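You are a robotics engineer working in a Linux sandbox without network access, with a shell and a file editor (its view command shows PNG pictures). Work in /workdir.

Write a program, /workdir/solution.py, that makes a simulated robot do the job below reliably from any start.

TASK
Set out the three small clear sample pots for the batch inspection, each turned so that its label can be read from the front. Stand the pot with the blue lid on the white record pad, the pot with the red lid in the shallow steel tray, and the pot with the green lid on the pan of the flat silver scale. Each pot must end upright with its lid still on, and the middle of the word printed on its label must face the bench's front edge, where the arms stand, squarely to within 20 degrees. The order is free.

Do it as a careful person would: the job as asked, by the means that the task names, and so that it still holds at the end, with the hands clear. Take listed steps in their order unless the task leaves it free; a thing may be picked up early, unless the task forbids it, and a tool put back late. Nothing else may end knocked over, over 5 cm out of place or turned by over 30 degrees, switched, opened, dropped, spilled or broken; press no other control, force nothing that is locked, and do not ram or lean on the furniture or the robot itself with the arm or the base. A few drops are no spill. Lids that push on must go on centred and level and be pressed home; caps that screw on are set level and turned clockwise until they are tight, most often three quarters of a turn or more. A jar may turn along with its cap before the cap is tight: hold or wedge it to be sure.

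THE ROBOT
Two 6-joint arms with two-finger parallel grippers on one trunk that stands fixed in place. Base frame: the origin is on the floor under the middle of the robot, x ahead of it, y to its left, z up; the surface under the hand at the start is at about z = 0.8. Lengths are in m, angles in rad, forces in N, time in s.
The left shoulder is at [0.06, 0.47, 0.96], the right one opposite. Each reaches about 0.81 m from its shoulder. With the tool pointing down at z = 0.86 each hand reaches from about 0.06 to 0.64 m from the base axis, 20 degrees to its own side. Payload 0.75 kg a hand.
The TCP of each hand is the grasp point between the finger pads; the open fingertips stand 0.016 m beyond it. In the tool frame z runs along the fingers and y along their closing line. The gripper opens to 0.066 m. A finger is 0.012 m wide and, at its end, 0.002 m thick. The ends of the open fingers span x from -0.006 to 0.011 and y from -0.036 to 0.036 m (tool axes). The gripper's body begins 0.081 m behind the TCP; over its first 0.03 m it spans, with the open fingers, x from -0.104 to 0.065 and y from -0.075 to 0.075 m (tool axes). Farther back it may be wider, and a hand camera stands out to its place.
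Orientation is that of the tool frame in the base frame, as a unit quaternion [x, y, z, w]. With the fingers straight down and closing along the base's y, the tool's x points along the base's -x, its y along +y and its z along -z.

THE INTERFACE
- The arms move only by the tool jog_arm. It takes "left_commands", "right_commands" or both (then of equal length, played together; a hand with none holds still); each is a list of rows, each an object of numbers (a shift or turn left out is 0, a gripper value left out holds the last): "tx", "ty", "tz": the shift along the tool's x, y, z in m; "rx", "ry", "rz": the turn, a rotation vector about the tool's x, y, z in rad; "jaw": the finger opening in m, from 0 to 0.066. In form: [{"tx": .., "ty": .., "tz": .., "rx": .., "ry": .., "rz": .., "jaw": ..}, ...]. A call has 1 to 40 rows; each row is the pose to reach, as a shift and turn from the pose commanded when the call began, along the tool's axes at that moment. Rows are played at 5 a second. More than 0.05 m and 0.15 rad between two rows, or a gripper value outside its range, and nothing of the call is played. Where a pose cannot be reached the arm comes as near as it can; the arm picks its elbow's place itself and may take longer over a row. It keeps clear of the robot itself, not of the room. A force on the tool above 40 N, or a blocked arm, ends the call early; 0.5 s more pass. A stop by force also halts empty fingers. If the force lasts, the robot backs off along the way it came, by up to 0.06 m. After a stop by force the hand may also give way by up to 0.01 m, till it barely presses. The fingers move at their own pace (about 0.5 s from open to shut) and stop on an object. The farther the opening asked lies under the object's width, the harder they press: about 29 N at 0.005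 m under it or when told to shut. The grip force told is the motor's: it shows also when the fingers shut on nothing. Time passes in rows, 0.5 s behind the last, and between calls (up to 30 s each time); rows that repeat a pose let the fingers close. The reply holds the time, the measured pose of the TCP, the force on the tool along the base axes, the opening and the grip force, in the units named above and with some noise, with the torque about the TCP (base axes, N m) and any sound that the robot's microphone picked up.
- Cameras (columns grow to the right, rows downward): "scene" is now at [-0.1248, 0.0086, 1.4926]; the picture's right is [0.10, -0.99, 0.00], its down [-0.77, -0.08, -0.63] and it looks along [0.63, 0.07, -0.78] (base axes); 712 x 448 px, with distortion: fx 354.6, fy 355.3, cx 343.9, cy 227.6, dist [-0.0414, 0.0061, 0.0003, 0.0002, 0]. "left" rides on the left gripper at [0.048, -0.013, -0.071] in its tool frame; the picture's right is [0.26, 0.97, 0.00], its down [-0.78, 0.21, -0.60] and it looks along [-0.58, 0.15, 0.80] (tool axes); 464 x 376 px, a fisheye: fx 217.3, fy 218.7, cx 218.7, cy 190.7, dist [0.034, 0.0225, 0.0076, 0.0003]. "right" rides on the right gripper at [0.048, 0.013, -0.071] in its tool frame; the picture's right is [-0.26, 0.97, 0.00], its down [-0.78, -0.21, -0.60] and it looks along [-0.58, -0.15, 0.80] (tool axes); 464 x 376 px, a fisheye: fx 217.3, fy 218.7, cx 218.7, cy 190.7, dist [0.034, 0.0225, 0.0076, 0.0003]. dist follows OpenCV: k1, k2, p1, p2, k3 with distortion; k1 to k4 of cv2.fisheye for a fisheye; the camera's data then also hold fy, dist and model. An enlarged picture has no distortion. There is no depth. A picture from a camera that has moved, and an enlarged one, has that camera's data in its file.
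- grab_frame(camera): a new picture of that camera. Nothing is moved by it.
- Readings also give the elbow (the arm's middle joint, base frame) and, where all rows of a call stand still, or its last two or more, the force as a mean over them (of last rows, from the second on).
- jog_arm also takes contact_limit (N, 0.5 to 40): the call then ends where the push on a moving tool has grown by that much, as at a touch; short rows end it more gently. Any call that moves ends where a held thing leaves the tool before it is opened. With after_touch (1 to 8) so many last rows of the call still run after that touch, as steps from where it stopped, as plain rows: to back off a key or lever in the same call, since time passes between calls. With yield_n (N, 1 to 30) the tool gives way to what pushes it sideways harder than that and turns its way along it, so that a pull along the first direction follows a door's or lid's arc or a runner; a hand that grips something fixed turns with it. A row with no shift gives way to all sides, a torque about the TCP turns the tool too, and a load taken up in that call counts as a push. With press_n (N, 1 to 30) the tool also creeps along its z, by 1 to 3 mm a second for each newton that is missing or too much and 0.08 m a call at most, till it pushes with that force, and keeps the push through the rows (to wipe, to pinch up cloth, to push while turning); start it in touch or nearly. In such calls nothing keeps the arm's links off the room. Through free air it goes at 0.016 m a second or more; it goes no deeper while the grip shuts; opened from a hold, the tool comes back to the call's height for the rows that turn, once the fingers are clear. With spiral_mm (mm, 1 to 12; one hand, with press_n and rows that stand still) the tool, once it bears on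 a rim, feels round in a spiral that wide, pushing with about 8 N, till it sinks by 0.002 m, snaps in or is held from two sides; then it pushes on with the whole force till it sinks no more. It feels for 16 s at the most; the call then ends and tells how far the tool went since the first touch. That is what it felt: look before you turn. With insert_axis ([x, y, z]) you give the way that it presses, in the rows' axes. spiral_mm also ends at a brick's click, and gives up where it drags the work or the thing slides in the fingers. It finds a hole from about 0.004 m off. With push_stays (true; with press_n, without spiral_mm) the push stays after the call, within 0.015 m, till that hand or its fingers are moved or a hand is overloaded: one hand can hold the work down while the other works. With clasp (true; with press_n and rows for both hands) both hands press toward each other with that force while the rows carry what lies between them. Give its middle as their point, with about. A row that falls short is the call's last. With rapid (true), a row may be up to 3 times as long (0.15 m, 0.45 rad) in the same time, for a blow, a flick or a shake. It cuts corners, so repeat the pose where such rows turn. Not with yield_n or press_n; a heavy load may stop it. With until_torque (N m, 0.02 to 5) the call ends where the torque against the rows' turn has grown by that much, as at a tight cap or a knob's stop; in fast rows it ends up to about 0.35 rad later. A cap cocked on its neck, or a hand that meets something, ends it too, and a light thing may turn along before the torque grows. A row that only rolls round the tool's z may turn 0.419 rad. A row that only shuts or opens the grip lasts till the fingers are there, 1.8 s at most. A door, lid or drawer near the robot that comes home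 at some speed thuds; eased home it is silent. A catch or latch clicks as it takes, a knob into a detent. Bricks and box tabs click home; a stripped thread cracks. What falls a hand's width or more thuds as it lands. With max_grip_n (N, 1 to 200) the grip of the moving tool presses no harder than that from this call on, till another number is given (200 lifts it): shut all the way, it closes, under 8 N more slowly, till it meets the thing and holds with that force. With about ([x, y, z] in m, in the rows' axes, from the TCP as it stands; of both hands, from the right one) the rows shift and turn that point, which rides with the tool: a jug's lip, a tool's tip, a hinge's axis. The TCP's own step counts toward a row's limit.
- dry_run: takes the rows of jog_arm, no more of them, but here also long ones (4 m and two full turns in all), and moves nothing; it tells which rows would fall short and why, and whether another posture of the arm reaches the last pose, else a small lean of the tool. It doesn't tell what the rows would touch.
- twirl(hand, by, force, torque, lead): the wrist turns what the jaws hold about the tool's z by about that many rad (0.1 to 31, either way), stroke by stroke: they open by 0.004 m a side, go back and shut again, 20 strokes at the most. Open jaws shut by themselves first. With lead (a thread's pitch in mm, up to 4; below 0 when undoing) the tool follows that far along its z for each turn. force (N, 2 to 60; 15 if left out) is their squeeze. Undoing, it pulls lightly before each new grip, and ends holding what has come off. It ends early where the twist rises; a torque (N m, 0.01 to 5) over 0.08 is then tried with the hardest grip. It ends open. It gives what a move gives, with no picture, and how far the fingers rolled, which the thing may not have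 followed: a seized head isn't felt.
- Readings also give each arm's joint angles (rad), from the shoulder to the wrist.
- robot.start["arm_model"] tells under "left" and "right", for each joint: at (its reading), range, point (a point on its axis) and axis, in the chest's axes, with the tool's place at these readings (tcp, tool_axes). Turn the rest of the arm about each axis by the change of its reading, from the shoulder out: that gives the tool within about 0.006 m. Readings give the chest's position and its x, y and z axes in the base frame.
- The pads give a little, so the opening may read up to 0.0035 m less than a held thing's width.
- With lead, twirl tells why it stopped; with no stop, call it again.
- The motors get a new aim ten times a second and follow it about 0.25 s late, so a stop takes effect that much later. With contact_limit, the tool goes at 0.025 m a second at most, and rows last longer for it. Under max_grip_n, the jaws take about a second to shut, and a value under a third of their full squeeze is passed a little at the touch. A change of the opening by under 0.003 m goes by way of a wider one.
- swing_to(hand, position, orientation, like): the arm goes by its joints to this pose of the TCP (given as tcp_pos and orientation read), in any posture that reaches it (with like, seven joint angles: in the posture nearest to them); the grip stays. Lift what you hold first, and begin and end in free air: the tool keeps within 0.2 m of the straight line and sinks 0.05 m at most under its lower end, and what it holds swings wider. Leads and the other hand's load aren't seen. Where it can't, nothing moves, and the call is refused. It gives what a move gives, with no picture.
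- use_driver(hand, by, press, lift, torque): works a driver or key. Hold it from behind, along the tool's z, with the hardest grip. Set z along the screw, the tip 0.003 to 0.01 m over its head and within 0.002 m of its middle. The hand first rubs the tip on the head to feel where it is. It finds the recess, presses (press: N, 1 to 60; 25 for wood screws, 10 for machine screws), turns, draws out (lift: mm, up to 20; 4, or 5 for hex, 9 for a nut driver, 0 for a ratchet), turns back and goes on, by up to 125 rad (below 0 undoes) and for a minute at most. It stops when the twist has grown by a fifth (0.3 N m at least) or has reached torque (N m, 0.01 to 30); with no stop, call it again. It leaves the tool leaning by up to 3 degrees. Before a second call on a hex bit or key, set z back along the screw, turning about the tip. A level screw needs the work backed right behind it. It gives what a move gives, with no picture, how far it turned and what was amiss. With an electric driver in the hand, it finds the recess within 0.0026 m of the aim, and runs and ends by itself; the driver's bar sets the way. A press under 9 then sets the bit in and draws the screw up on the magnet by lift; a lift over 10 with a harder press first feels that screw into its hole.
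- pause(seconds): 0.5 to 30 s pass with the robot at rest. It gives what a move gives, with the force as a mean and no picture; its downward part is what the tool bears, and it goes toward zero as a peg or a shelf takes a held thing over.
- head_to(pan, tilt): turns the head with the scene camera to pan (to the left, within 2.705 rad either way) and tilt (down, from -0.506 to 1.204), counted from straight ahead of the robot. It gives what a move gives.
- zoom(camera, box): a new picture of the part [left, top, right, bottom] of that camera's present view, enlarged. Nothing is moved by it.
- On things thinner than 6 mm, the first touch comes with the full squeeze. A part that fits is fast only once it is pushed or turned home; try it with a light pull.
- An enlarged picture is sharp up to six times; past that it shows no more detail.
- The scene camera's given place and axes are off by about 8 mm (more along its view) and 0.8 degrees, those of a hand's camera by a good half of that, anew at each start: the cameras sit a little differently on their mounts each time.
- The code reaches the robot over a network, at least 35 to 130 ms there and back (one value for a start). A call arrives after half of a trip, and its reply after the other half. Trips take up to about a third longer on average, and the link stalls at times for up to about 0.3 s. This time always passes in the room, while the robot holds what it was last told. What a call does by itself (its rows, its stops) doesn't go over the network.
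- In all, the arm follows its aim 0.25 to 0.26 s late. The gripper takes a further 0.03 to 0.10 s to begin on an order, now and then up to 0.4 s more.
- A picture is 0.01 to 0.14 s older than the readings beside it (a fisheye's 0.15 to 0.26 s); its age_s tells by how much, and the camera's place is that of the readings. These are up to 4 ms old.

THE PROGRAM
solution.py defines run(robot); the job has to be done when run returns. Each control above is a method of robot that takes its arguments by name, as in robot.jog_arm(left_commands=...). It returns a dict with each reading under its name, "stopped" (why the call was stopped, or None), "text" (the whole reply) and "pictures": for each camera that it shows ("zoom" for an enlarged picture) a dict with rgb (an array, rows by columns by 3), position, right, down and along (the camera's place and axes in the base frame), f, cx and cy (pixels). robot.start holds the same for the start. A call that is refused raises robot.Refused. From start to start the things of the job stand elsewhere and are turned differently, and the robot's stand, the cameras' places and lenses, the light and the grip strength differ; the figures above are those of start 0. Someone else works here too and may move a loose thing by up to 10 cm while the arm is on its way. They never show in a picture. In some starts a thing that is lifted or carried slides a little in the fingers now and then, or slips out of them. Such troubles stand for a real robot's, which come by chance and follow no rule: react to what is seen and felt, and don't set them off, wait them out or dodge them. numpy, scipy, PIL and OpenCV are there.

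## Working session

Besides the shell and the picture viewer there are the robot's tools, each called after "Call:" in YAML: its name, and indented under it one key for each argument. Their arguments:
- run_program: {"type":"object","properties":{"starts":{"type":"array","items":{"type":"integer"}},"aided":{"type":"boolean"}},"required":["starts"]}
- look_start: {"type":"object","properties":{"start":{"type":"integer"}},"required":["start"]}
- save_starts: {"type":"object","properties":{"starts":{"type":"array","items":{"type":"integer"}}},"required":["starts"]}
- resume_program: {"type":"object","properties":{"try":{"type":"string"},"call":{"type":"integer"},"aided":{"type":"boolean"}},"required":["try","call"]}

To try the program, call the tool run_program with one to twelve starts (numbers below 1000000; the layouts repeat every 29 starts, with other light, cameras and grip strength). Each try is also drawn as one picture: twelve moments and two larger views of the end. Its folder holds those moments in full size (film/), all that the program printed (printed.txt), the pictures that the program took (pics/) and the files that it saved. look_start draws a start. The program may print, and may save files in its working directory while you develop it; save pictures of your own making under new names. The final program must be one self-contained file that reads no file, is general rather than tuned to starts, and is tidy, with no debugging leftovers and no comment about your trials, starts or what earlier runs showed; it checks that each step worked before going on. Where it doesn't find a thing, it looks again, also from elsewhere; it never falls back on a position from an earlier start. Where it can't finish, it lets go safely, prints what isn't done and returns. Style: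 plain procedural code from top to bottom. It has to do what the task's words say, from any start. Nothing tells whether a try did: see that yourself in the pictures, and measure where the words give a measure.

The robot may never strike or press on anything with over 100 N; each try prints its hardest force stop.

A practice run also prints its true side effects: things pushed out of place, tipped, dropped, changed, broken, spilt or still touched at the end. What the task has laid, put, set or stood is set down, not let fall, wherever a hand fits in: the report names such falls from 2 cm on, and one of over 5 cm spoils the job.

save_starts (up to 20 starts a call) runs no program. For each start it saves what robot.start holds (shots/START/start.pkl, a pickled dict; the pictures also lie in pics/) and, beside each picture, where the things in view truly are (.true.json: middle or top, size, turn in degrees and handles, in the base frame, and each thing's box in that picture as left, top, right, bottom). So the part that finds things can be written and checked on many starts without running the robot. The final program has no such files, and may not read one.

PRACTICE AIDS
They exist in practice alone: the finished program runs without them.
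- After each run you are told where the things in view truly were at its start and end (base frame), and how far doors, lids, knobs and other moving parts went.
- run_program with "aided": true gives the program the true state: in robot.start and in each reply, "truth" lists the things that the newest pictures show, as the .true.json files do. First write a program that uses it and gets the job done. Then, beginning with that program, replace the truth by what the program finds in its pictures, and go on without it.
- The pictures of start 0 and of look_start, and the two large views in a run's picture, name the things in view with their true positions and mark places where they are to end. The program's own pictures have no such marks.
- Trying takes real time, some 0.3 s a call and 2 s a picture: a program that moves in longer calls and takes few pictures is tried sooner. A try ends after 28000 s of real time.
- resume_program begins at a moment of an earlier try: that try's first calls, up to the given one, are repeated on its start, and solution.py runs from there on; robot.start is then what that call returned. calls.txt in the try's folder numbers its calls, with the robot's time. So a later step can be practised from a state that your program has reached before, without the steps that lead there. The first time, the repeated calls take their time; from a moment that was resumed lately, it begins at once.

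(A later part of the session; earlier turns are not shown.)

Call:
run_program:
  starts: [433,434,435,436,437,438,439,440]
  aided: false

```text
start 433: the program ran to its end; ended at 171 s after 128 calls; force stops 0; side effects: none; picture: runs/020_start433/film.png
truly, at the start (base frame, m): retain pot middle [0.53, 0.2, 0.841], turned -35.0 degrees; batch record pad middle [0.385, 0.227, 0.804], turned -28.0 degrees; reject pot middle [0.57, 0.01, 0.841], turned -145.0 degrees; steel tray middle [0.365, -0.023, 0.809], turned -152.0 degrees; quality sample pot middle [0.625, -0.107, 0.841], turned -35.0 degrees; check scale pan top [0.438, -0.21, 0.818], turned -90.0 degrees; blue pot lid middle [0.53, 0.2, 0.879], turned -35.0 degrees; check scale middle [0.42, -0.21, 0.809], turned -90.0 degrees; check scale tare button middle [0.334, -0.265, 0.819], slid to -0.0 (shut 0.0, open 0.002); red pot lid middle [0.57, 0.01, 0.879], turned -145.0 degrees; green capped syringe middle [0.625, 0.22, 0.837], turned -90.0 degrees; grey capped syringe middle [0.625, 0.245, 0.837], turned -90.0 degrees; green pot lid middle [0.625, -0.107, 0.879], turned -35.0 degrees; blue sample rack middle [0.625, 0.27, 0.817], turned -90.0 degrees
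truly, at the end (base frame, m): retain pot middle [0.386, 0.231, 0.849], turned -88.0 degrees; batch record pad middle [0.386, 0.225, 0.804], turned -28.0 degrees; reject pot middle [0.347, -0.019, 0.845], turned -91.0 degrees; steel tray middle [0.365, -0.023, 0.809], turned -152.0 degrees; quality sample pot middle [0.432, -0.215, 0.859], turned -92.0 degrees; check scale pan top [0.438, -0.21, 0.818], turned -90.0 degrees; row lifter switch middle [0.362, -0.645, 0.888], turned to 45.0 degrees (shut -45.0, open 45.0); red emergency stop button middle [0.457, -0.645, 0.907], slid to 0.0 (shut 0.0, open 0.007); blue pot lid middle [0.386, 0.231, 0.887], turned -88.0 degrees; check scale tare button middle [0.334, -0.265, 0.819], slid to -0.0 (shut 0.0, open 0.002); nest stops switch middle [0.362, -0.735, 0.888], turned to -45.0 degrees (shut -45.0, open 45.0); green pot lid middle [0.432, -0.215, 0.897], turned -92.0 degrees; blue reset button middle [0.455, -0.735, 0.885], slid to -0.0 (shut 0.0, open 0.004); check scale middle [0.42, -0.21, 0.809], turned -90.0 degrees; front belt switch middle [0.362, -0.825, 0.888], turned to 0.0 degrees (shut -50.0, open 50.0); pre-inked stamp middle [0.485, 0.72, 0.833], turned -84.0 degrees
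truly, parts that move: check scale tare button slides from 0 (shut) to 2 (open) mm: -0 at the start, -0 to -0 on the way, -0 at the end; green start button slides from 0 (shut) to 4 (open) mm: -0 at the start, -0 to -0 on the way, -0 at the end; row lifter switch turns from -45 (shut) to 45 (open) degrees: 45 at the start, 45 to 45 on the way, 45 at the end; red emergency stop button slides from 0 (shut) to 7 (open) mm: 0 at the start, 0 to 0 on the way, 0 at the end; nest stops switch turns from -45 (shut) to 45 (open) degrees: -45 at the start, -45 to -45 on the way, -45 at the end; front belt switch turns from -50 (shut) to 50 (open) degrees: 0 at the start, 0 to 0 on the way, 0 at the end; blue reset button slides from 0 (shut) to 4 (open) mm: -0 at the start, -0 to -0 on the way, -0 at the end; front conveyor belt slides from -1 (shut) to 1 (open) mm: 0 at the start, 0 to 0 on the way, 0 at the end

start 434: the program ran to its end; ended at 175 s after 132 calls; force stops 0; side effects: none; picture: runs/020_start434/film.png
truly, at the start (base frame, m): retain pot middle [0.48, 0.2, 0.841], turned -35.0 degrees; batch record pad middle [0.271, 0.207, 0.804], turned -84.0 degrees; reject pot middle [0.52, 0.01, 0.841], turned -145.0 degrees; steel tray middle [0.332, -0.007, 0.809], turned 56.0 degrees; quality sample pot middle [0.575, -0.107, 0.841], turned -35.0 degrees; check scale pan top [0.388, -0.21, 0.818], turned -90.0 degrees; blue pot lid middle [0.48, 0.2, 0.879], turned -35.0 degrees; red pot lid middle [0.52, 0.01, 0.879], turned -145.0 degrees; green capped syringe middle [0.575, 0.22, 0.837], turned -90.0 degrees; grey capped syringe middle [0.575, 0.245, 0.837], turned -90.0 degrees; check scale middle [0.37, -0.21, 0.809], turned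 -90.0 degrees; check scale tare button middle [0.284, -0.265, 0.819], slid to -0.0 (shut 0.0, open 0.002); blue sample rack middle [0.575, 0.27, 0.817], turned -90.0 degrees; green pot lid middle [0.575, -0.107, 0.879], turned -35.0 degrees; syringe middle [0.733, 0.133, 0.884], turned -90.0 degrees; syringe middle [0.733, 0.099, 0.884], turned -90.0 degrees
truly, at the end (base frame, m): retain pot middle [0.271, 0.204, 0.849], turned -91.0 degrees; batch record pad middle [0.272, 0.206, 0.804], turned -84.0 degrees; reject pot middle [0.329, -0.002, 0.845], turned -89.0 degrees; steel tray middle [0.332, -0.007, 0.809], turned 56.0 degrees; quality sample pot middle [0.389, -0.215, 0.859], turned -93.0 degrees; check scale pan top [0.388, -0.21, 0.818], turned -90.0 degrees; row lifter switch middle [0.312, -0.645, 0.888], turned to 45.0 degrees (shut -45.0, open 45.0); red emergency stop button middle [0.407, -0.645, 0.907], slid to 0.0 (shut 0.0, open 0.007); nest stops switch middle [0.312, -0.735, 0.888], turned to -45.0 degrees (shut -45.0, open 45.0); check scale tare button middle [0.284, -0.265, 0.819], slid to -0.0 (shut 0.0, open 0.002); blue pot lid middle [0.271, 0.204, 0.887], turned -91.0 degrees; green pot lid middle [0.389, -0.215, 0.897], turned -93.0 degrees; blue reset button middle [0.405, -0.735, 0.885], slid to -0.0 (shut 0.0, open 0.004); check scale middle [0.37, -0.21, 0.809], turned -90.0 degrees; pre-inked stamp middle [0.435, 0.72, 0.833], turned -84.0 degrees; green start button middle [0.53, 0.668, 0.86], slid to -0.0 (shut 0.0, open 0.004)
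truly, parts that move: check scale tare button slides from 0 (shut) to 2 (open) mm: -0 at the start, -0 to -0 on the way, -0 at the end; green start button slides from 0 (shut) to 4 (open) mm: -0 at the start, -0 to -0 on the way, -0 at the end; leak tester lid turns from 0 (shut) to 105 (open) degrees: -0 at the start, -0 to -0 on the way, -0 at the end; row lifter switch turns from -45 (shut) to 45 (open) degrees: 45 at the start, 45 to 45 on the way, 45 at the end; red emergency stop button slides from 0 (shut) to 7 (open) mm: 0 at the start, 0 to 0 on the way, 0 at the end; nest stops switch turns from -45 (shut) to 45 (open) degrees: -45 at the start, -45 to -45 on the way, -45 at the end; blue reset button slides from 0 (shut) to 4 (open) mm: -0 at the start, -0 to -0 on the way, -0 at the end; front belt switch turns from -50 (shut) to 50 (open) degrees: 0 at the start, 0 to 0 on the way, 0 at the end

start 435: the program ran to its end; ended at 165 s after 120 calls; force stops 0; side effects: none; picture: runs/020_start435/film.png
truly, at the start (base frame, m): retain pot middle [0.48, 0.15, 0.841], turned -35.0 degrees; batch record pad middle [0.296, 0.15, 0.804], turned 153.0 degrees; reject pot middle [0.52, -0.04, 0.841], turned -145.0 degrees; steel tray middle [0.364, -0.05, 0.809], turned 57.0 degrees; quality sample pot middle [0.575, -0.157, 0.841], turned -35.0 degrees; check scale pan top [0.388, -0.26, 0.818], turned -90.0 degrees; blue pot lid middle [0.48, 0.15, 0.879], turned -35.0 degrees; red pot lid middle [0.52, -0.04, 0.879], turned -145.0 degrees; check scale middle [0.37, -0.26, 0.809], turned -90.0 degrees; check scale tare button middle [0.284, -0.315, 0.819], slid to -0.0 (shut 0.0, open 0.002); green pot lid middle [0.575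, -0.157, 0.879], turned -35.0 degrees; green capped syringe middle [0.575, 0.17, 0.837], turned -90.0 degrees; grey capped syringe middle [0.575, 0.195, 0.837], turned -90.0 degrees; blue sample rack middle [0.575, 0.22, 0.817], turned -90.0 degrees
truly, at the end (base frame, m): retain pot middle [0.298, 0.15, 0.849], turned -91.0 degrees; batch record pad middle [0.297, 0.148, 0.804], turned 153.0 degrees; reject pot middle [0.361, -0.05, 0.845], turned -91.0 degrees; steel tray middle [0.364, -0.05, 0.809], turned 57.0 degrees; quality sample pot middle [0.391, -0.261, 0.859], turned -91.0 degrees; check scale pan top [0.388, -0.26, 0.818], turned -90.0 degrees; row lifter switch middle [0.312, -0.695, 0.888], turned to 45.0 degrees (shut -45.0, open 45.0); check scale tare button middle [0.284, -0.315, 0.819], slid to -0.0 (shut 0.0, open 0.002); green pot lid middle [0.391, -0.261, 0.897], turned -91.0 degrees; red emergency stop button middle [0.407, -0.695, 0.907], slid to 0.0 (shut 0.0, open 0.007); check scale middle [0.37, -0.26, 0.809], turned -90.0 degrees; nest stops switch middle [0.312, -0.785, 0.888], turned to -45.0 degrees (shut -45.0, open 45.0); pre-inked stamp middle [0.435, 0.67, 0.833], turned -84.0 degrees; blue pot lid middle [0.298, 0.15, 0.887], turned -91.0 degrees; green start button middle [0.53, 0.618, 0.86], slid to -0.0 (shut 0.0, open 0.004); blue reset button middle [0.405, -0.785, 0.885], slid to -0.0 (shut 0.0, open 0.004)
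truly, parts that move: check scale tare button slides from 0 (shut) to 2 (open) mm: -0 at the start, -0 to -0 on the way, -0 at the end; green start button slides from 0 (shut) to 4 (open) mm: -0 at the start, -0 to -0 on the way, -0 at the end; leak tester lid turns from 0 (shut) to 105 (open) degrees: -0 at the start, -0 to -0 on the way, -0 at the end; row lifter switch turns from -45 (shut) to 45 (open) degrees: 45 at the start, 45 to 45 on the way, 45 at the end; red emergency stop button slides from 0 (shut) to 7 (open) mm: 0 at the start, 0 to 0 on the way, 0 at the end; nest stops switch turns from -45 (shut) to 45 (open) degrees: -45 at the start, -45 to -45 on the way, -45 at the end; blue reset button slides from 0 (shut) to 4 (open) mm: -0 at the start, -0 to -0 on the way, -0 at the end

start 436: the program ran to its end; ended at 167 s after 125 calls; force stops 0; side effects: none; picture: runs/020_start436/film.png
truly, at the start (base frame, m): retain pot middle [0.48, 0.2, 0.841], turned -35.0 degrees; batch record pad middle [0.319, 0.244, 0.804], turned -107.0 degrees; reject pot middle [0.52, 0.01, 0.841], turned -145.0 degrees; steel tray middle [0.333, -0.004, 0.809], turned -2.0 degrees; quality sample pot middle [0.575, -0.107, 0.841], turned -35.0 degrees; check scale pan top [0.388, -0.21, 0.818], turned -90.0 degrees; blue pot lid middle [0.48, 0.2, 0.879], turned -35.0 degrees; check scale middle [0.37, -0.21, 0.809], turned -90.0 degrees; check scale tare button middle [0.284, -0.265, 0.819], slid to -0.0 (shut 0.0, open 0.002); red pot lid middle [0.52, 0.01, 0.879], turned -145.0 degrees; green pot lid middle [0.575, -0.107, 0.879], turned -35.0 degrees; green capped syringe middle [0.575, 0.22, 0.837], turned -90.0 degrees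; grey capped syringe middle [0.575, 0.245, 0.837], turned -90.0 degrees; blue sample rack middle [0.575, 0.27, 0.817], turned -90.0 degrees
truly, at the end (base frame, m): retain pot middle [0.322, 0.246, 0.849], turned -90.0 degrees; batch record pad middle [0.319, 0.243, 0.804], turned -106.0 degrees; reject pot middle [0.339, -0.008, 0.845], turned -91.0 degrees; steel tray middle [0.333, -0.004, 0.809], turned -2.0 degrees; quality sample pot middle [0.39, -0.209, 0.859], turned -90.0 degrees; check scale pan top [0.388, -0.21, 0.818], turned -90.0 degrees; row lifter switch middle [0.312, -0.645, 0.888], turned to 45.0 degrees (shut -45.0, open 45.0); red emergency stop button middle [0.407, -0.645, 0.907], slid to 0.0 (shut 0.0, open 0.007); blue pot lid middle [0.322, 0.246, 0.887], turned -90.0 degrees; nest stops switch middle [0.312, -0.735, 0.888], turned to -45.0 degrees (shut -45.0, open 45.0); check scale tare button middle [0.284, -0.265, 0.819], slid to -0.0 (shut 0.0, open 0.002); green pot lid middle [0.39, -0.209, 0.897], turned -90.0 degrees; blue reset button middle [0.405, -0.735, 0.885], slid to -0.0 (shut 0.0, open 0.004); check scale middle [0.37, -0.21, 0.809], turned -90.0 degrees; pre-inked stamp middle [0.435, 0.72, 0.833], turned -84.0 degrees; green start button middle [0.53, 0.668, 0.86], slid to -0.0 (shut 0.0, open 0.004)
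truly, parts that move: check scale tare button slides from 0 (shut) to 2 (open) mm: -0 at the start, -0 to -0 on the way, -0 at the end; row lifter switch turns from -45 (shut) to 45 (open) degrees: 45 at the start, 45 to 45 on the way, 45 at the end; red emergency stop button slides from 0 (shut) to 7 (open) mm: 0 at the start, 0 to 0 on the way, 0 at the end; nest stops switch turns from -45 (shut) to 45 (open) degrees: -45 at the start, -45 to -45 on the way, -45 at the end; blue reset button slides from 0 (shut) to 4 (open) mm: -0 at the start, -0 to -0 on the way, -0 at the end; white lamp test button slides from 0 (shut) to 4 (open) mm: -0 at the start, -0 to -0 on the way, -0 at the end; green start button slides from 0 (shut) to 4 (open) mm: -0 at the start, -0 to -0 on the way, -0 at the end; front belt switch turns from -50 (shut) to 50 (open) degrees: 0 at the start, 0 to 0 on the way, 0 at the end

start 437: the program ran to its end; ended at 174 s after 124 calls; force stops 0; side effects: none; picture: runs/020_start437/film.png
truly, at the start (base frame, m): retain pot middle [0.48, 0.1, 0.841], turned -35.0 degrees; batch record pad middle [0.281, 0.151, 0.804], turned -69.0 degrees; reject pot middle [0.52, -0.09, 0.841], turned -145.0 degrees; steel tray middle [0.317, -0.083, 0.809], turned -67.0 degrees; quality sample pot middle [0.575, -0.207, 0.841], turned -35.0 degrees; check scale pan top [0.388, -0.31, 0.818], turned -90.0 degrees; check scale middle [0.37, -0.31, 0.809], turned -90.0 degrees; check scale tare button middle [0.284, -0.365, 0.819], slid to -0.0 (shut 0.0, open 0.002); blue pot lid middle [0.48, 0.1, 0.879], turned -35.0 degrees; red pot lid middle [0.52, -0.09, 0.879], turned -145.0 degrees; green pot lid middle [0.575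, -0.207, 0.879], turned -35.0 degrees; green capped syringe middle [0.575, 0.12, 0.837], turned -90.0 degrees; grey capped syringe middle [0.575, 0.145, 0.837], turned -90.0 degrees; blue sample rack middle [0.575, 0.17, 0.817], turned -90.0 degrees
truly, at the end (base frame, m): retain pot middle [0.286, 0.151, 0.849], turned -91.0 degrees; batch record pad middle [0.282, 0.149, 0.804], turned -69.0 degrees; reject pot middle [0.322, -0.078, 0.845], turned -91.0 degrees; steel tray middle [0.317, -0.083, 0.809], turned -67.0 degrees; quality sample pot middle [0.385, -0.307, 0.859], turned -89.0 degrees; check scale pan top [0.388, -0.31, 0.818], turned -90.0 degrees; green pot lid middle [0.385, -0.307, 0.897], turned -89.0 degrees; check scale tare button middle [0.284, -0.365, 0.819], slid to -0.0 (shut 0.0, open 0.002); check scale middle [0.37, -0.31, 0.809], turned -90.0 degrees; row lifter switch middle [0.312, -0.745, 0.888], turned to 45.0 degrees (shut -45.0, open 45.0); pre-inked stamp middle [0.435, 0.62, 0.833], turned -84.0 degrees; red emergency stop button middle [0.407, -0.745, 0.907], slid to 0.0 (shut 0.0, open 0.007); green start button middle [0.53, 0.568, 0.86], slid to -0.0 (shut 0.0, open 0.004); blue pot lid middle [0.286, 0.151, 0.887], turned -91.0 degrees; leak tester lid middle [0.576, 0.64, 0.914], turned to -0.0 degrees (shut 0.0, open 105.0); nest stops switch middle [0.312, -0.835, 0.888], turned to -45.0 degrees (shut -45.0, open 45.0)
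truly, parts that move: check scale tare button slides from 0 (shut) to 2 (open) mm: -0 at the start, -0 to -0 on the way, -0 at the end; green start button slides from 0 (shut) to 4 (open) mm: -0 at the start, -0 to -0 on the way, -0 at the end; row lifter switch turns from -45 (shut) to 45 (open) degrees: 45 at the start, 45 to 45 on the way, 45 at the end; red emergency stop button slides from 0 (shut) to 7 (open) mm: 0 at the start, 0 to 0 on the way, 0 at the end; nest stops switch turns from -45 (shut) to 45 (open) degrees: -45 at the start, -45 to -45 on the way, -45 at the end; blue reset button slides from 0 (shut) to 4 (open) mm: -0 at the start, -0 to -0 on the way, -0 at the end; leak tester lid turns from 0 (shut) to 105 (open) degrees: -0 at the start, -0 to -0 on the way, -0 at the end

start 438: the program ran to its end; ended at 166 s after 117 calls; force stops 0; side effects: none; picture: runs/020_start438/film.png
truly, at the start (base frame, m): retain pot middle [0.48, 0.2, 0.841], turned -35.0 degrees; batch record pad middle [0.342, 0.333, 0.804], turned -101.0 degrees; reject pot middle [0.52, 0.01, 0.841], turned -145.0 degrees; steel tray middle [0.357, 0.03, 0.809], turned -84.0 degrees; quality sample pot middle [0.575, -0.107, 0.841], turned -35.0 degrees; check scale pan top [0.388, -0.21, 0.818], turned -90.0 degrees; check scale middle [0.37, -0.21, 0.809], turned -90.0 degrees; check scale tare button middle [0.284, -0.265, 0.819], slid to -0.0 (shut 0.0, open 0.002); red pot lid middle [0.52, 0.01, 0.879], turned -145.0 degrees; green pot lid middle [0.575, -0.107, 0.879], turned -35.0 degrees; blue pot lid middle [0.48, 0.2, 0.879], turned -35.0 degrees; green capped syringe middle [0.575, 0.22, 0.837], turned -90.0 degrees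; grey capped syringe middle [0.575, 0.245, 0.837], turned -90.0 degrees; blue sample rack middle [0.575, 0.27, 0.817], turned -90.0 degrees; syringe middle [0.733, -0.108, 0.884], turned -90.0 degrees; syringe middle [0.733, -0.142, 0.884], turned -90.0 degrees
truly, at the end (base frame, m): retain pot middle [0.346, 0.335, 0.849], turned -88.0 degrees; batch record pad middle [0.343, 0.333, 0.804], turned -101.0 degrees; reject pot middle [0.359, 0.029, 0.845], turned -92.0 degrees; steel tray middle [0.357, 0.03, 0.809], turned -84.0 degrees; quality sample pot middle [0.387, -0.204, 0.859], turned -89.0 degrees; check scale pan top [0.388, -0.21, 0.818], turned -90.0 degrees; blue pot lid middle [0.346, 0.335, 0.887], turned -88.0 degrees; row lifter switch middle [0.312, -0.645, 0.888], turned to 45.0 degrees (shut -45.0, open 45.0); red emergency stop button middle [0.407, -0.645, 0.907], slid to 0.0 (shut 0.0, open 0.007); nest stops switch middle [0.312, -0.735, 0.888], turned to -45.0 degrees (shut -45.0, open 45.0); check scale tare button middle [0.284, -0.265, 0.819], slid to -0.0 (shut 0.0, open 0.002); green pot lid middle [0.387, -0.204, 0.897], turned -89.0 degrees; blue reset button middle [0.405, -0.735, 0.885], slid to -0.0 (shut 0.0, open 0.004); check scale middle [0.37, -0.21, 0.809], turned -90.0 degrees; pre-inked stamp middle [0.435, 0.72, 0.833], turned -84.0 degrees; green start button middle [0.53, 0.668, 0.86], slid to -0.0 (shut 0.0, open 0.004)
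truly, parts that move: check scale tare button slides from 0 (shut) to 2 (open) mm: -0 at the start, -0 to -0 on the way, -0 at the end; green start button slides from 0 (shut) to 4 (open) mm: -0 at the start, -0 to -0 on the way, -0 at the end; red emergency stop button slides from 0 (shut) to 7 (open) mm: 0 at the start, 0 to 0 on the way, 0 at the end; blue reset button slides from 0 (shut) to 4 (open) mm: -0 at the start, -0 to -0 on the way, -0 at the end; row lifter switch turns from -45 (shut) to 45 (open) degrees: 45 at the start, 45 to 45 on the way, 45 at the end; nest stops switch turns from -45 (shut) to 45 (open) degrees: -45 at the start, -45 to -45 on the way, -45 at the end

start 439: the program ran to its end; ended at 169 s after 121 calls; force stops 0; side effects: none; picture: runs/020_start439/film.png
truly, at the start (base frame, m): retain pot middle [0.48, 0.15, 0.841], turned -35.0 degrees; batch record pad middle [0.329, 0.192, 0.804], turned -14.0 degrees; reject pot middle [0.52, -0.04, 0.841], turned -145.0 degrees; steel tray middle [0.385, -0.065, 0.809], turned 103.0 degrees; quality sample pot middle [0.575, -0.157, 0.841], turned -35.0 degrees; check scale pan top [0.388, -0.26, 0.818], turned -90.0 degrees; pre-inked stamp middle [0.435, 0.67, 0.833], turned -84.0 degrees; check scale middle [0.37, -0.26, 0.809], turned -90.0 degrees; green start button middle [0.53, 0.618, 0.86], slid to -0.0 (shut 0.0, open 0.004); green pot lid middle [0.575, -0.157, 0.879], turned -35.0 degrees; red pot lid middle [0.52, -0.04, 0.879], turned -145.0 degrees; leak tester lid middle [0.576, 0.69, 0.914], turned to -0.0 degrees (shut 0.0, open 105.0); check scale tare button middle [0.284, -0.315, 0.819], slid to -0.0 (shut 0.0, open 0.002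); top left drawer middle [0.393, 0.737, 0.668], slid to 0.0 (shut 0.0, open 0.36); sponge middle [0.63, 0.83, 0.816]; blue pot lid middle [0.48, 0.15, 0.879], turned -35.0 degrees
truly, at the end (base frame, m): retain pot middle [0.33, 0.189, 0.849], turned -90.0 degrees; batch record pad middle [0.33, 0.191, 0.804], turned -14.0 degrees; reject pot middle [0.383, -0.058, 0.845], turned -90.0 degrees; steel tray middle [0.385, -0.065, 0.809], turned 103.0 degrees; quality sample pot middle [0.389, -0.261, 0.859], turned -91.0 degrees; check scale pan top [0.388, -0.26, 0.818], turned -90.0 degrees; row lifter switch middle [0.312, -0.695, 0.888], turned to 45.0 degrees (shut -45.0, open 45.0); check scale tare button middle [0.284, -0.315, 0.819], slid to -0.0 (shut 0.0, open 0.002); green pot lid middle [0.389, -0.261, 0.897], turned -91.0 degrees; red emergency stop button middle [0.407, -0.695, 0.907], slid to 0.0 (shut 0.0, open 0.007); blue pot lid middle [0.33, 0.189, 0.887], turned -90.0 degrees; check scale middle [0.37, -0.26, 0.809], turned -90.0 degrees; nest stops switch middle [0.312, -0.785, 0.888], turned to -45.0 degrees (shut -45.0, open 45.0); pre-inked stamp middle [0.435, 0.67, 0.833], turned -84.0 degrees; green start button middle [0.53, 0.618, 0.86], slid to -0.0 (shut 0.0, open 0.004); blue reset button middle [0.405, -0.785, 0.885], slid to -0.0 (shut 0.0, open 0.004)
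truly, parts that move: green start button slides from 0 (shut) to 4 (open) mm: -0 at the start, -0 to -0 on the way, -0 at the end; leak tester lid turns from 0 (shut) to 105 (open) degrees: -0 at the start, -0 to -0 on the way, -0 at the end; check scale tare button slides from 0 (shut) to 2 (open) mm: -0 at the start, -0 to -0 on the way, -0 at the end; top left drawer slides from 0 (shut) to 360 (open) mm: 0 at the start, 0 to 0 on the way, 0 at the end; row lifter switch turns from -45 (shut) to 45 (open) degrees: 45 at the start, 45 to 45 on the way, 45 at the end; red emergency stop button slides from 0 (shut) to 7 (open) mm: 0 at the start, 0 to 0 on the way, 0 at the end; blue reset button slides from 0 (shut) to 4 (open) mm: -0 at the start, -0 to -0 on the way, -0 at the end; nest stops switch turns from -45 (shut) to 45 (open) degrees: -45 at the start, -45 to -45 on the way, -45 at the end

start 440: the program ran to its end; ended at 181 s after 138 calls; force stops 0; side effects: none; picture: runs/020_start440/film.png
truly, at the start (base frame, m): retain pot middle [0.48, 0.15, 0.841], turned -35.0 degrees; batch record pad middle [0.338, 0.173, 0.804], turned -53.0 degrees; reject pot middle [0.52, -0.04, 0.841], turned -145.0 degrees; steel tray middle [0.36, -0.096, 0.809], turned -174.0 degrees; quality sample pot middle [0.575, -0.157, 0.841], turned -35.0 degrees; check scale pan top [0.388, -0.26, 0.818], turned -90.0 degrees; blue pot lid middle [0.48, 0.15, 0.879], turned -35.0 degrees; check scale middle [0.37, -0.26, 0.809], turned -90.0 degrees; check scale tare button middle [0.284, -0.315, 0.819], slid to -0.0 (shut 0.0, open 0.002); red pot lid middle [0.52, -0.04, 0.879], turned -145.0 degrees; green pot lid middle [0.575,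 -0.157, 0.879], turned -35.0 degrees; green capped syringe middle [0.575, 0.17, 0.837], turned -90.0 degrees; grey capped syringe middle [0.575, 0.195, 0.837], turned -90.0 degrees; blue sample rack middle [0.575, 0.22, 0.817], turned -90.0 degrees; syringe middle [0.733, -0.227, 0.884], turned -90.0 degrees; syringe middle [0.733, -0.261, 0.884], turned -90.0 degrees
truly, at the end (base frame, m): retain pot middle [0.339, 0.169, 0.849], turned -90.0 degrees; batch record pad middle [0.338, 0.173, 0.804], turned -53.0 degrees; reject pot middle [0.363, -0.095, 0.845], turned -92.0 degrees; steel tray middle [0.36, -0.096, 0.809], turned -174.0 degrees; quality sample pot middle [0.39, -0.259, 0.859], turned -91.0 degrees; check scale pan top [0.388, -0.26, 0.818], turned -90.0 degrees; check scale tare button middle [0.284, -0.315, 0.819], slid to -0.0 (shut 0.0, open 0.002); green pot lid middle [0.39, -0.259, 0.897], turned -91.0 degrees; row lifter switch middle [0.312, -0.695, 0.888], turned to 45.0 degrees (shut -45.0, open 45.0); red emergency stop button middle [0.407, -0.695, 0.907], slid to 0.0 (shut 0.0, open 0.007); check scale middle [0.37, -0.26, 0.809], turned -90.0 degrees; blue pot lid middle [0.339, 0.169, 0.887], turned -90.0 degrees; nest stops switch middle [0.312, -0.785, 0.888], turned to -45.0 degrees (shut -45.0, open 45.0); pre-inked stamp middle [0.435, 0.67, 0.833], turned -84.0 degrees; green start button middle [0.53, 0.618, 0.86], slid to -0.0 (shut 0.0, open 0.004); blue reset button middle [0.405, -0.785, 0.885], slid to -0.0 (shut 0.0, open 0.004)
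truly, parts that move: check scale tare button slides from 0 (shut) to 2 (open) mm: -0 at the start, -0 to -0 on the way, -0 at the end; green start button slides from 0 (shut) to 4 (open) mm: -0 at the start, -0 to -0 on the way, -0 at the end; row lifter switch turns from -45 (shut) to 45 (open) degrees: 45 at the start, 45 to 45 on the way, 45 at the end; red emergency stop button slides from 0 (shut) to 7 (open) mm: 0 at the start, 0 to 0 on the way, 0 at the end; nest stops switch turns from -45 (shut) to 45 (open) degrees: -45 at the start, -45 to -45 on the way, -45 at the end; blue reset button slides from 0 (shut) to 4 (open) mm: -0 at the start, -0 to -0 on the way, -0 at the end; leak tester lid turns from 0 (shut) to 105 (open) degrees: -0 at the start, -0 to -0 on the way, -0 at the end; front conveyor belt slides from -1 (shut) to 1 (open) mm: 0 at the start, 0 to 0 on the way, 0 at the end
```

```bash
cd /workdir; python3 dev/slides.py runs/020_* 2>&1 | tail -20; echo; python3 dev/slides.py runs/018_* 2>&1 | tail -20; cmp dev/cm.py solution.py && echo same
```

```text
020_start433 | blue 17 17 17 17 17 | red 14 16 17 16 16 16 | green 14 14 15 15 printed: ''
020_start434 | blue 18 16 15 16 15 15 | red 18 18 18 18 | green 18 19 19 18 18 printed: ''
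020_start435 | blue 14 14 15 14 | red -2 21 21 21 20 21 | green 1 27 27 27 26 printed: ''
020_start436 | blue 20 21 21 21 | red 18 18 17 16 | green 17 11 17 17 17 17 17 printed: ''
020_start437 | blue -1 23 22 22 22 | red 19 19 20 20 19 | green 19 20 20 20 19 20 printed: ''
020_start438 | blue 18 18 18 18 | red -3 23 23 23 23 | green -1 25 25 26 25 printed: ''
020_start439 | blue 20 20 20 20 | red 17 17 17 17 | green 16 19 19 19 19 printed: ''
020_start440 | blue -2 22 19 19 19 19 19 | red 20 21 21 21 21 21 | green 24 23 23 23 23 23 printed: ''

018_start412 | blue 14 14 14 14 14 | red 10 10 10 10 | green 12 12 12 11 11 printed: ''
018_start413 | blue 15 15 16 15 15 | red 14 16 16 16 15 15 | green 15 13 13 13 13 13 printed: ''
018_start414 | blue 20 20 20 20 20 | red 13 13 13 13 12 | green 13 13 13 12 printed: ''
018_start415 | blue 22 22 22 22 22 | red 13 13 13 12 | green 16 16 16 16 15 15 printed: ''
018_start416 | blue 21 22 22 22 | red 20 20 20 20 | green 20 18 17 17 17 printed: ''
018_start417 | blue 19 19 19 19 19 | red 18 18 18 18 | green 19 19 19 18 18 printed: ''
018_start418 | blue 14 13 13 13 13 | red 18 18 18 18 | green 20 20 20 20 20 printed: ''
018_start419 | blue -0 24 24 24 24 | red 18 18 18 17 18 | green 18 18 18 18 17 18 printed: ''
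018_start420 | blue 17 17 17 16 | red 15 14 15 14 | green 13 14 14 13 13 printed: ''
018_start421 | blue 19 18 19 18 | red 14 14 14 14 14 | green 15 15 16 15 printed: ''
018_start422 | blue -3 17 23 23 22 22 22 | red 17 17 17 17 | green 19 20 20 20 19 printed: ''
018_start423 | blue 18 14 12 12 13 12 | red 17 16 16 16 | green -2 18 18 18 17 17 printed: ''
same
```

View /workdir/runs/020_start440/film.png

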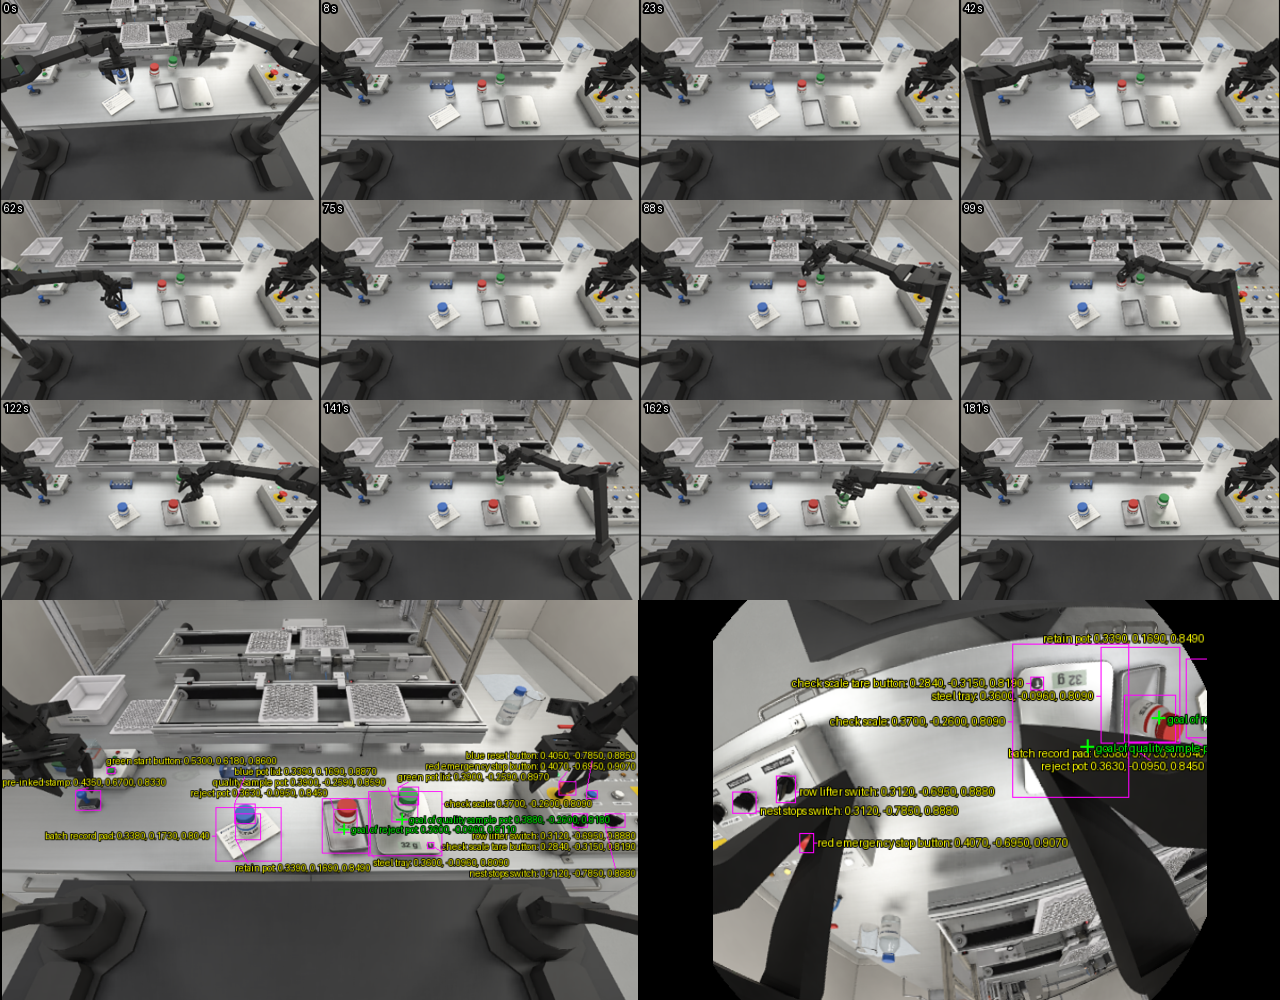

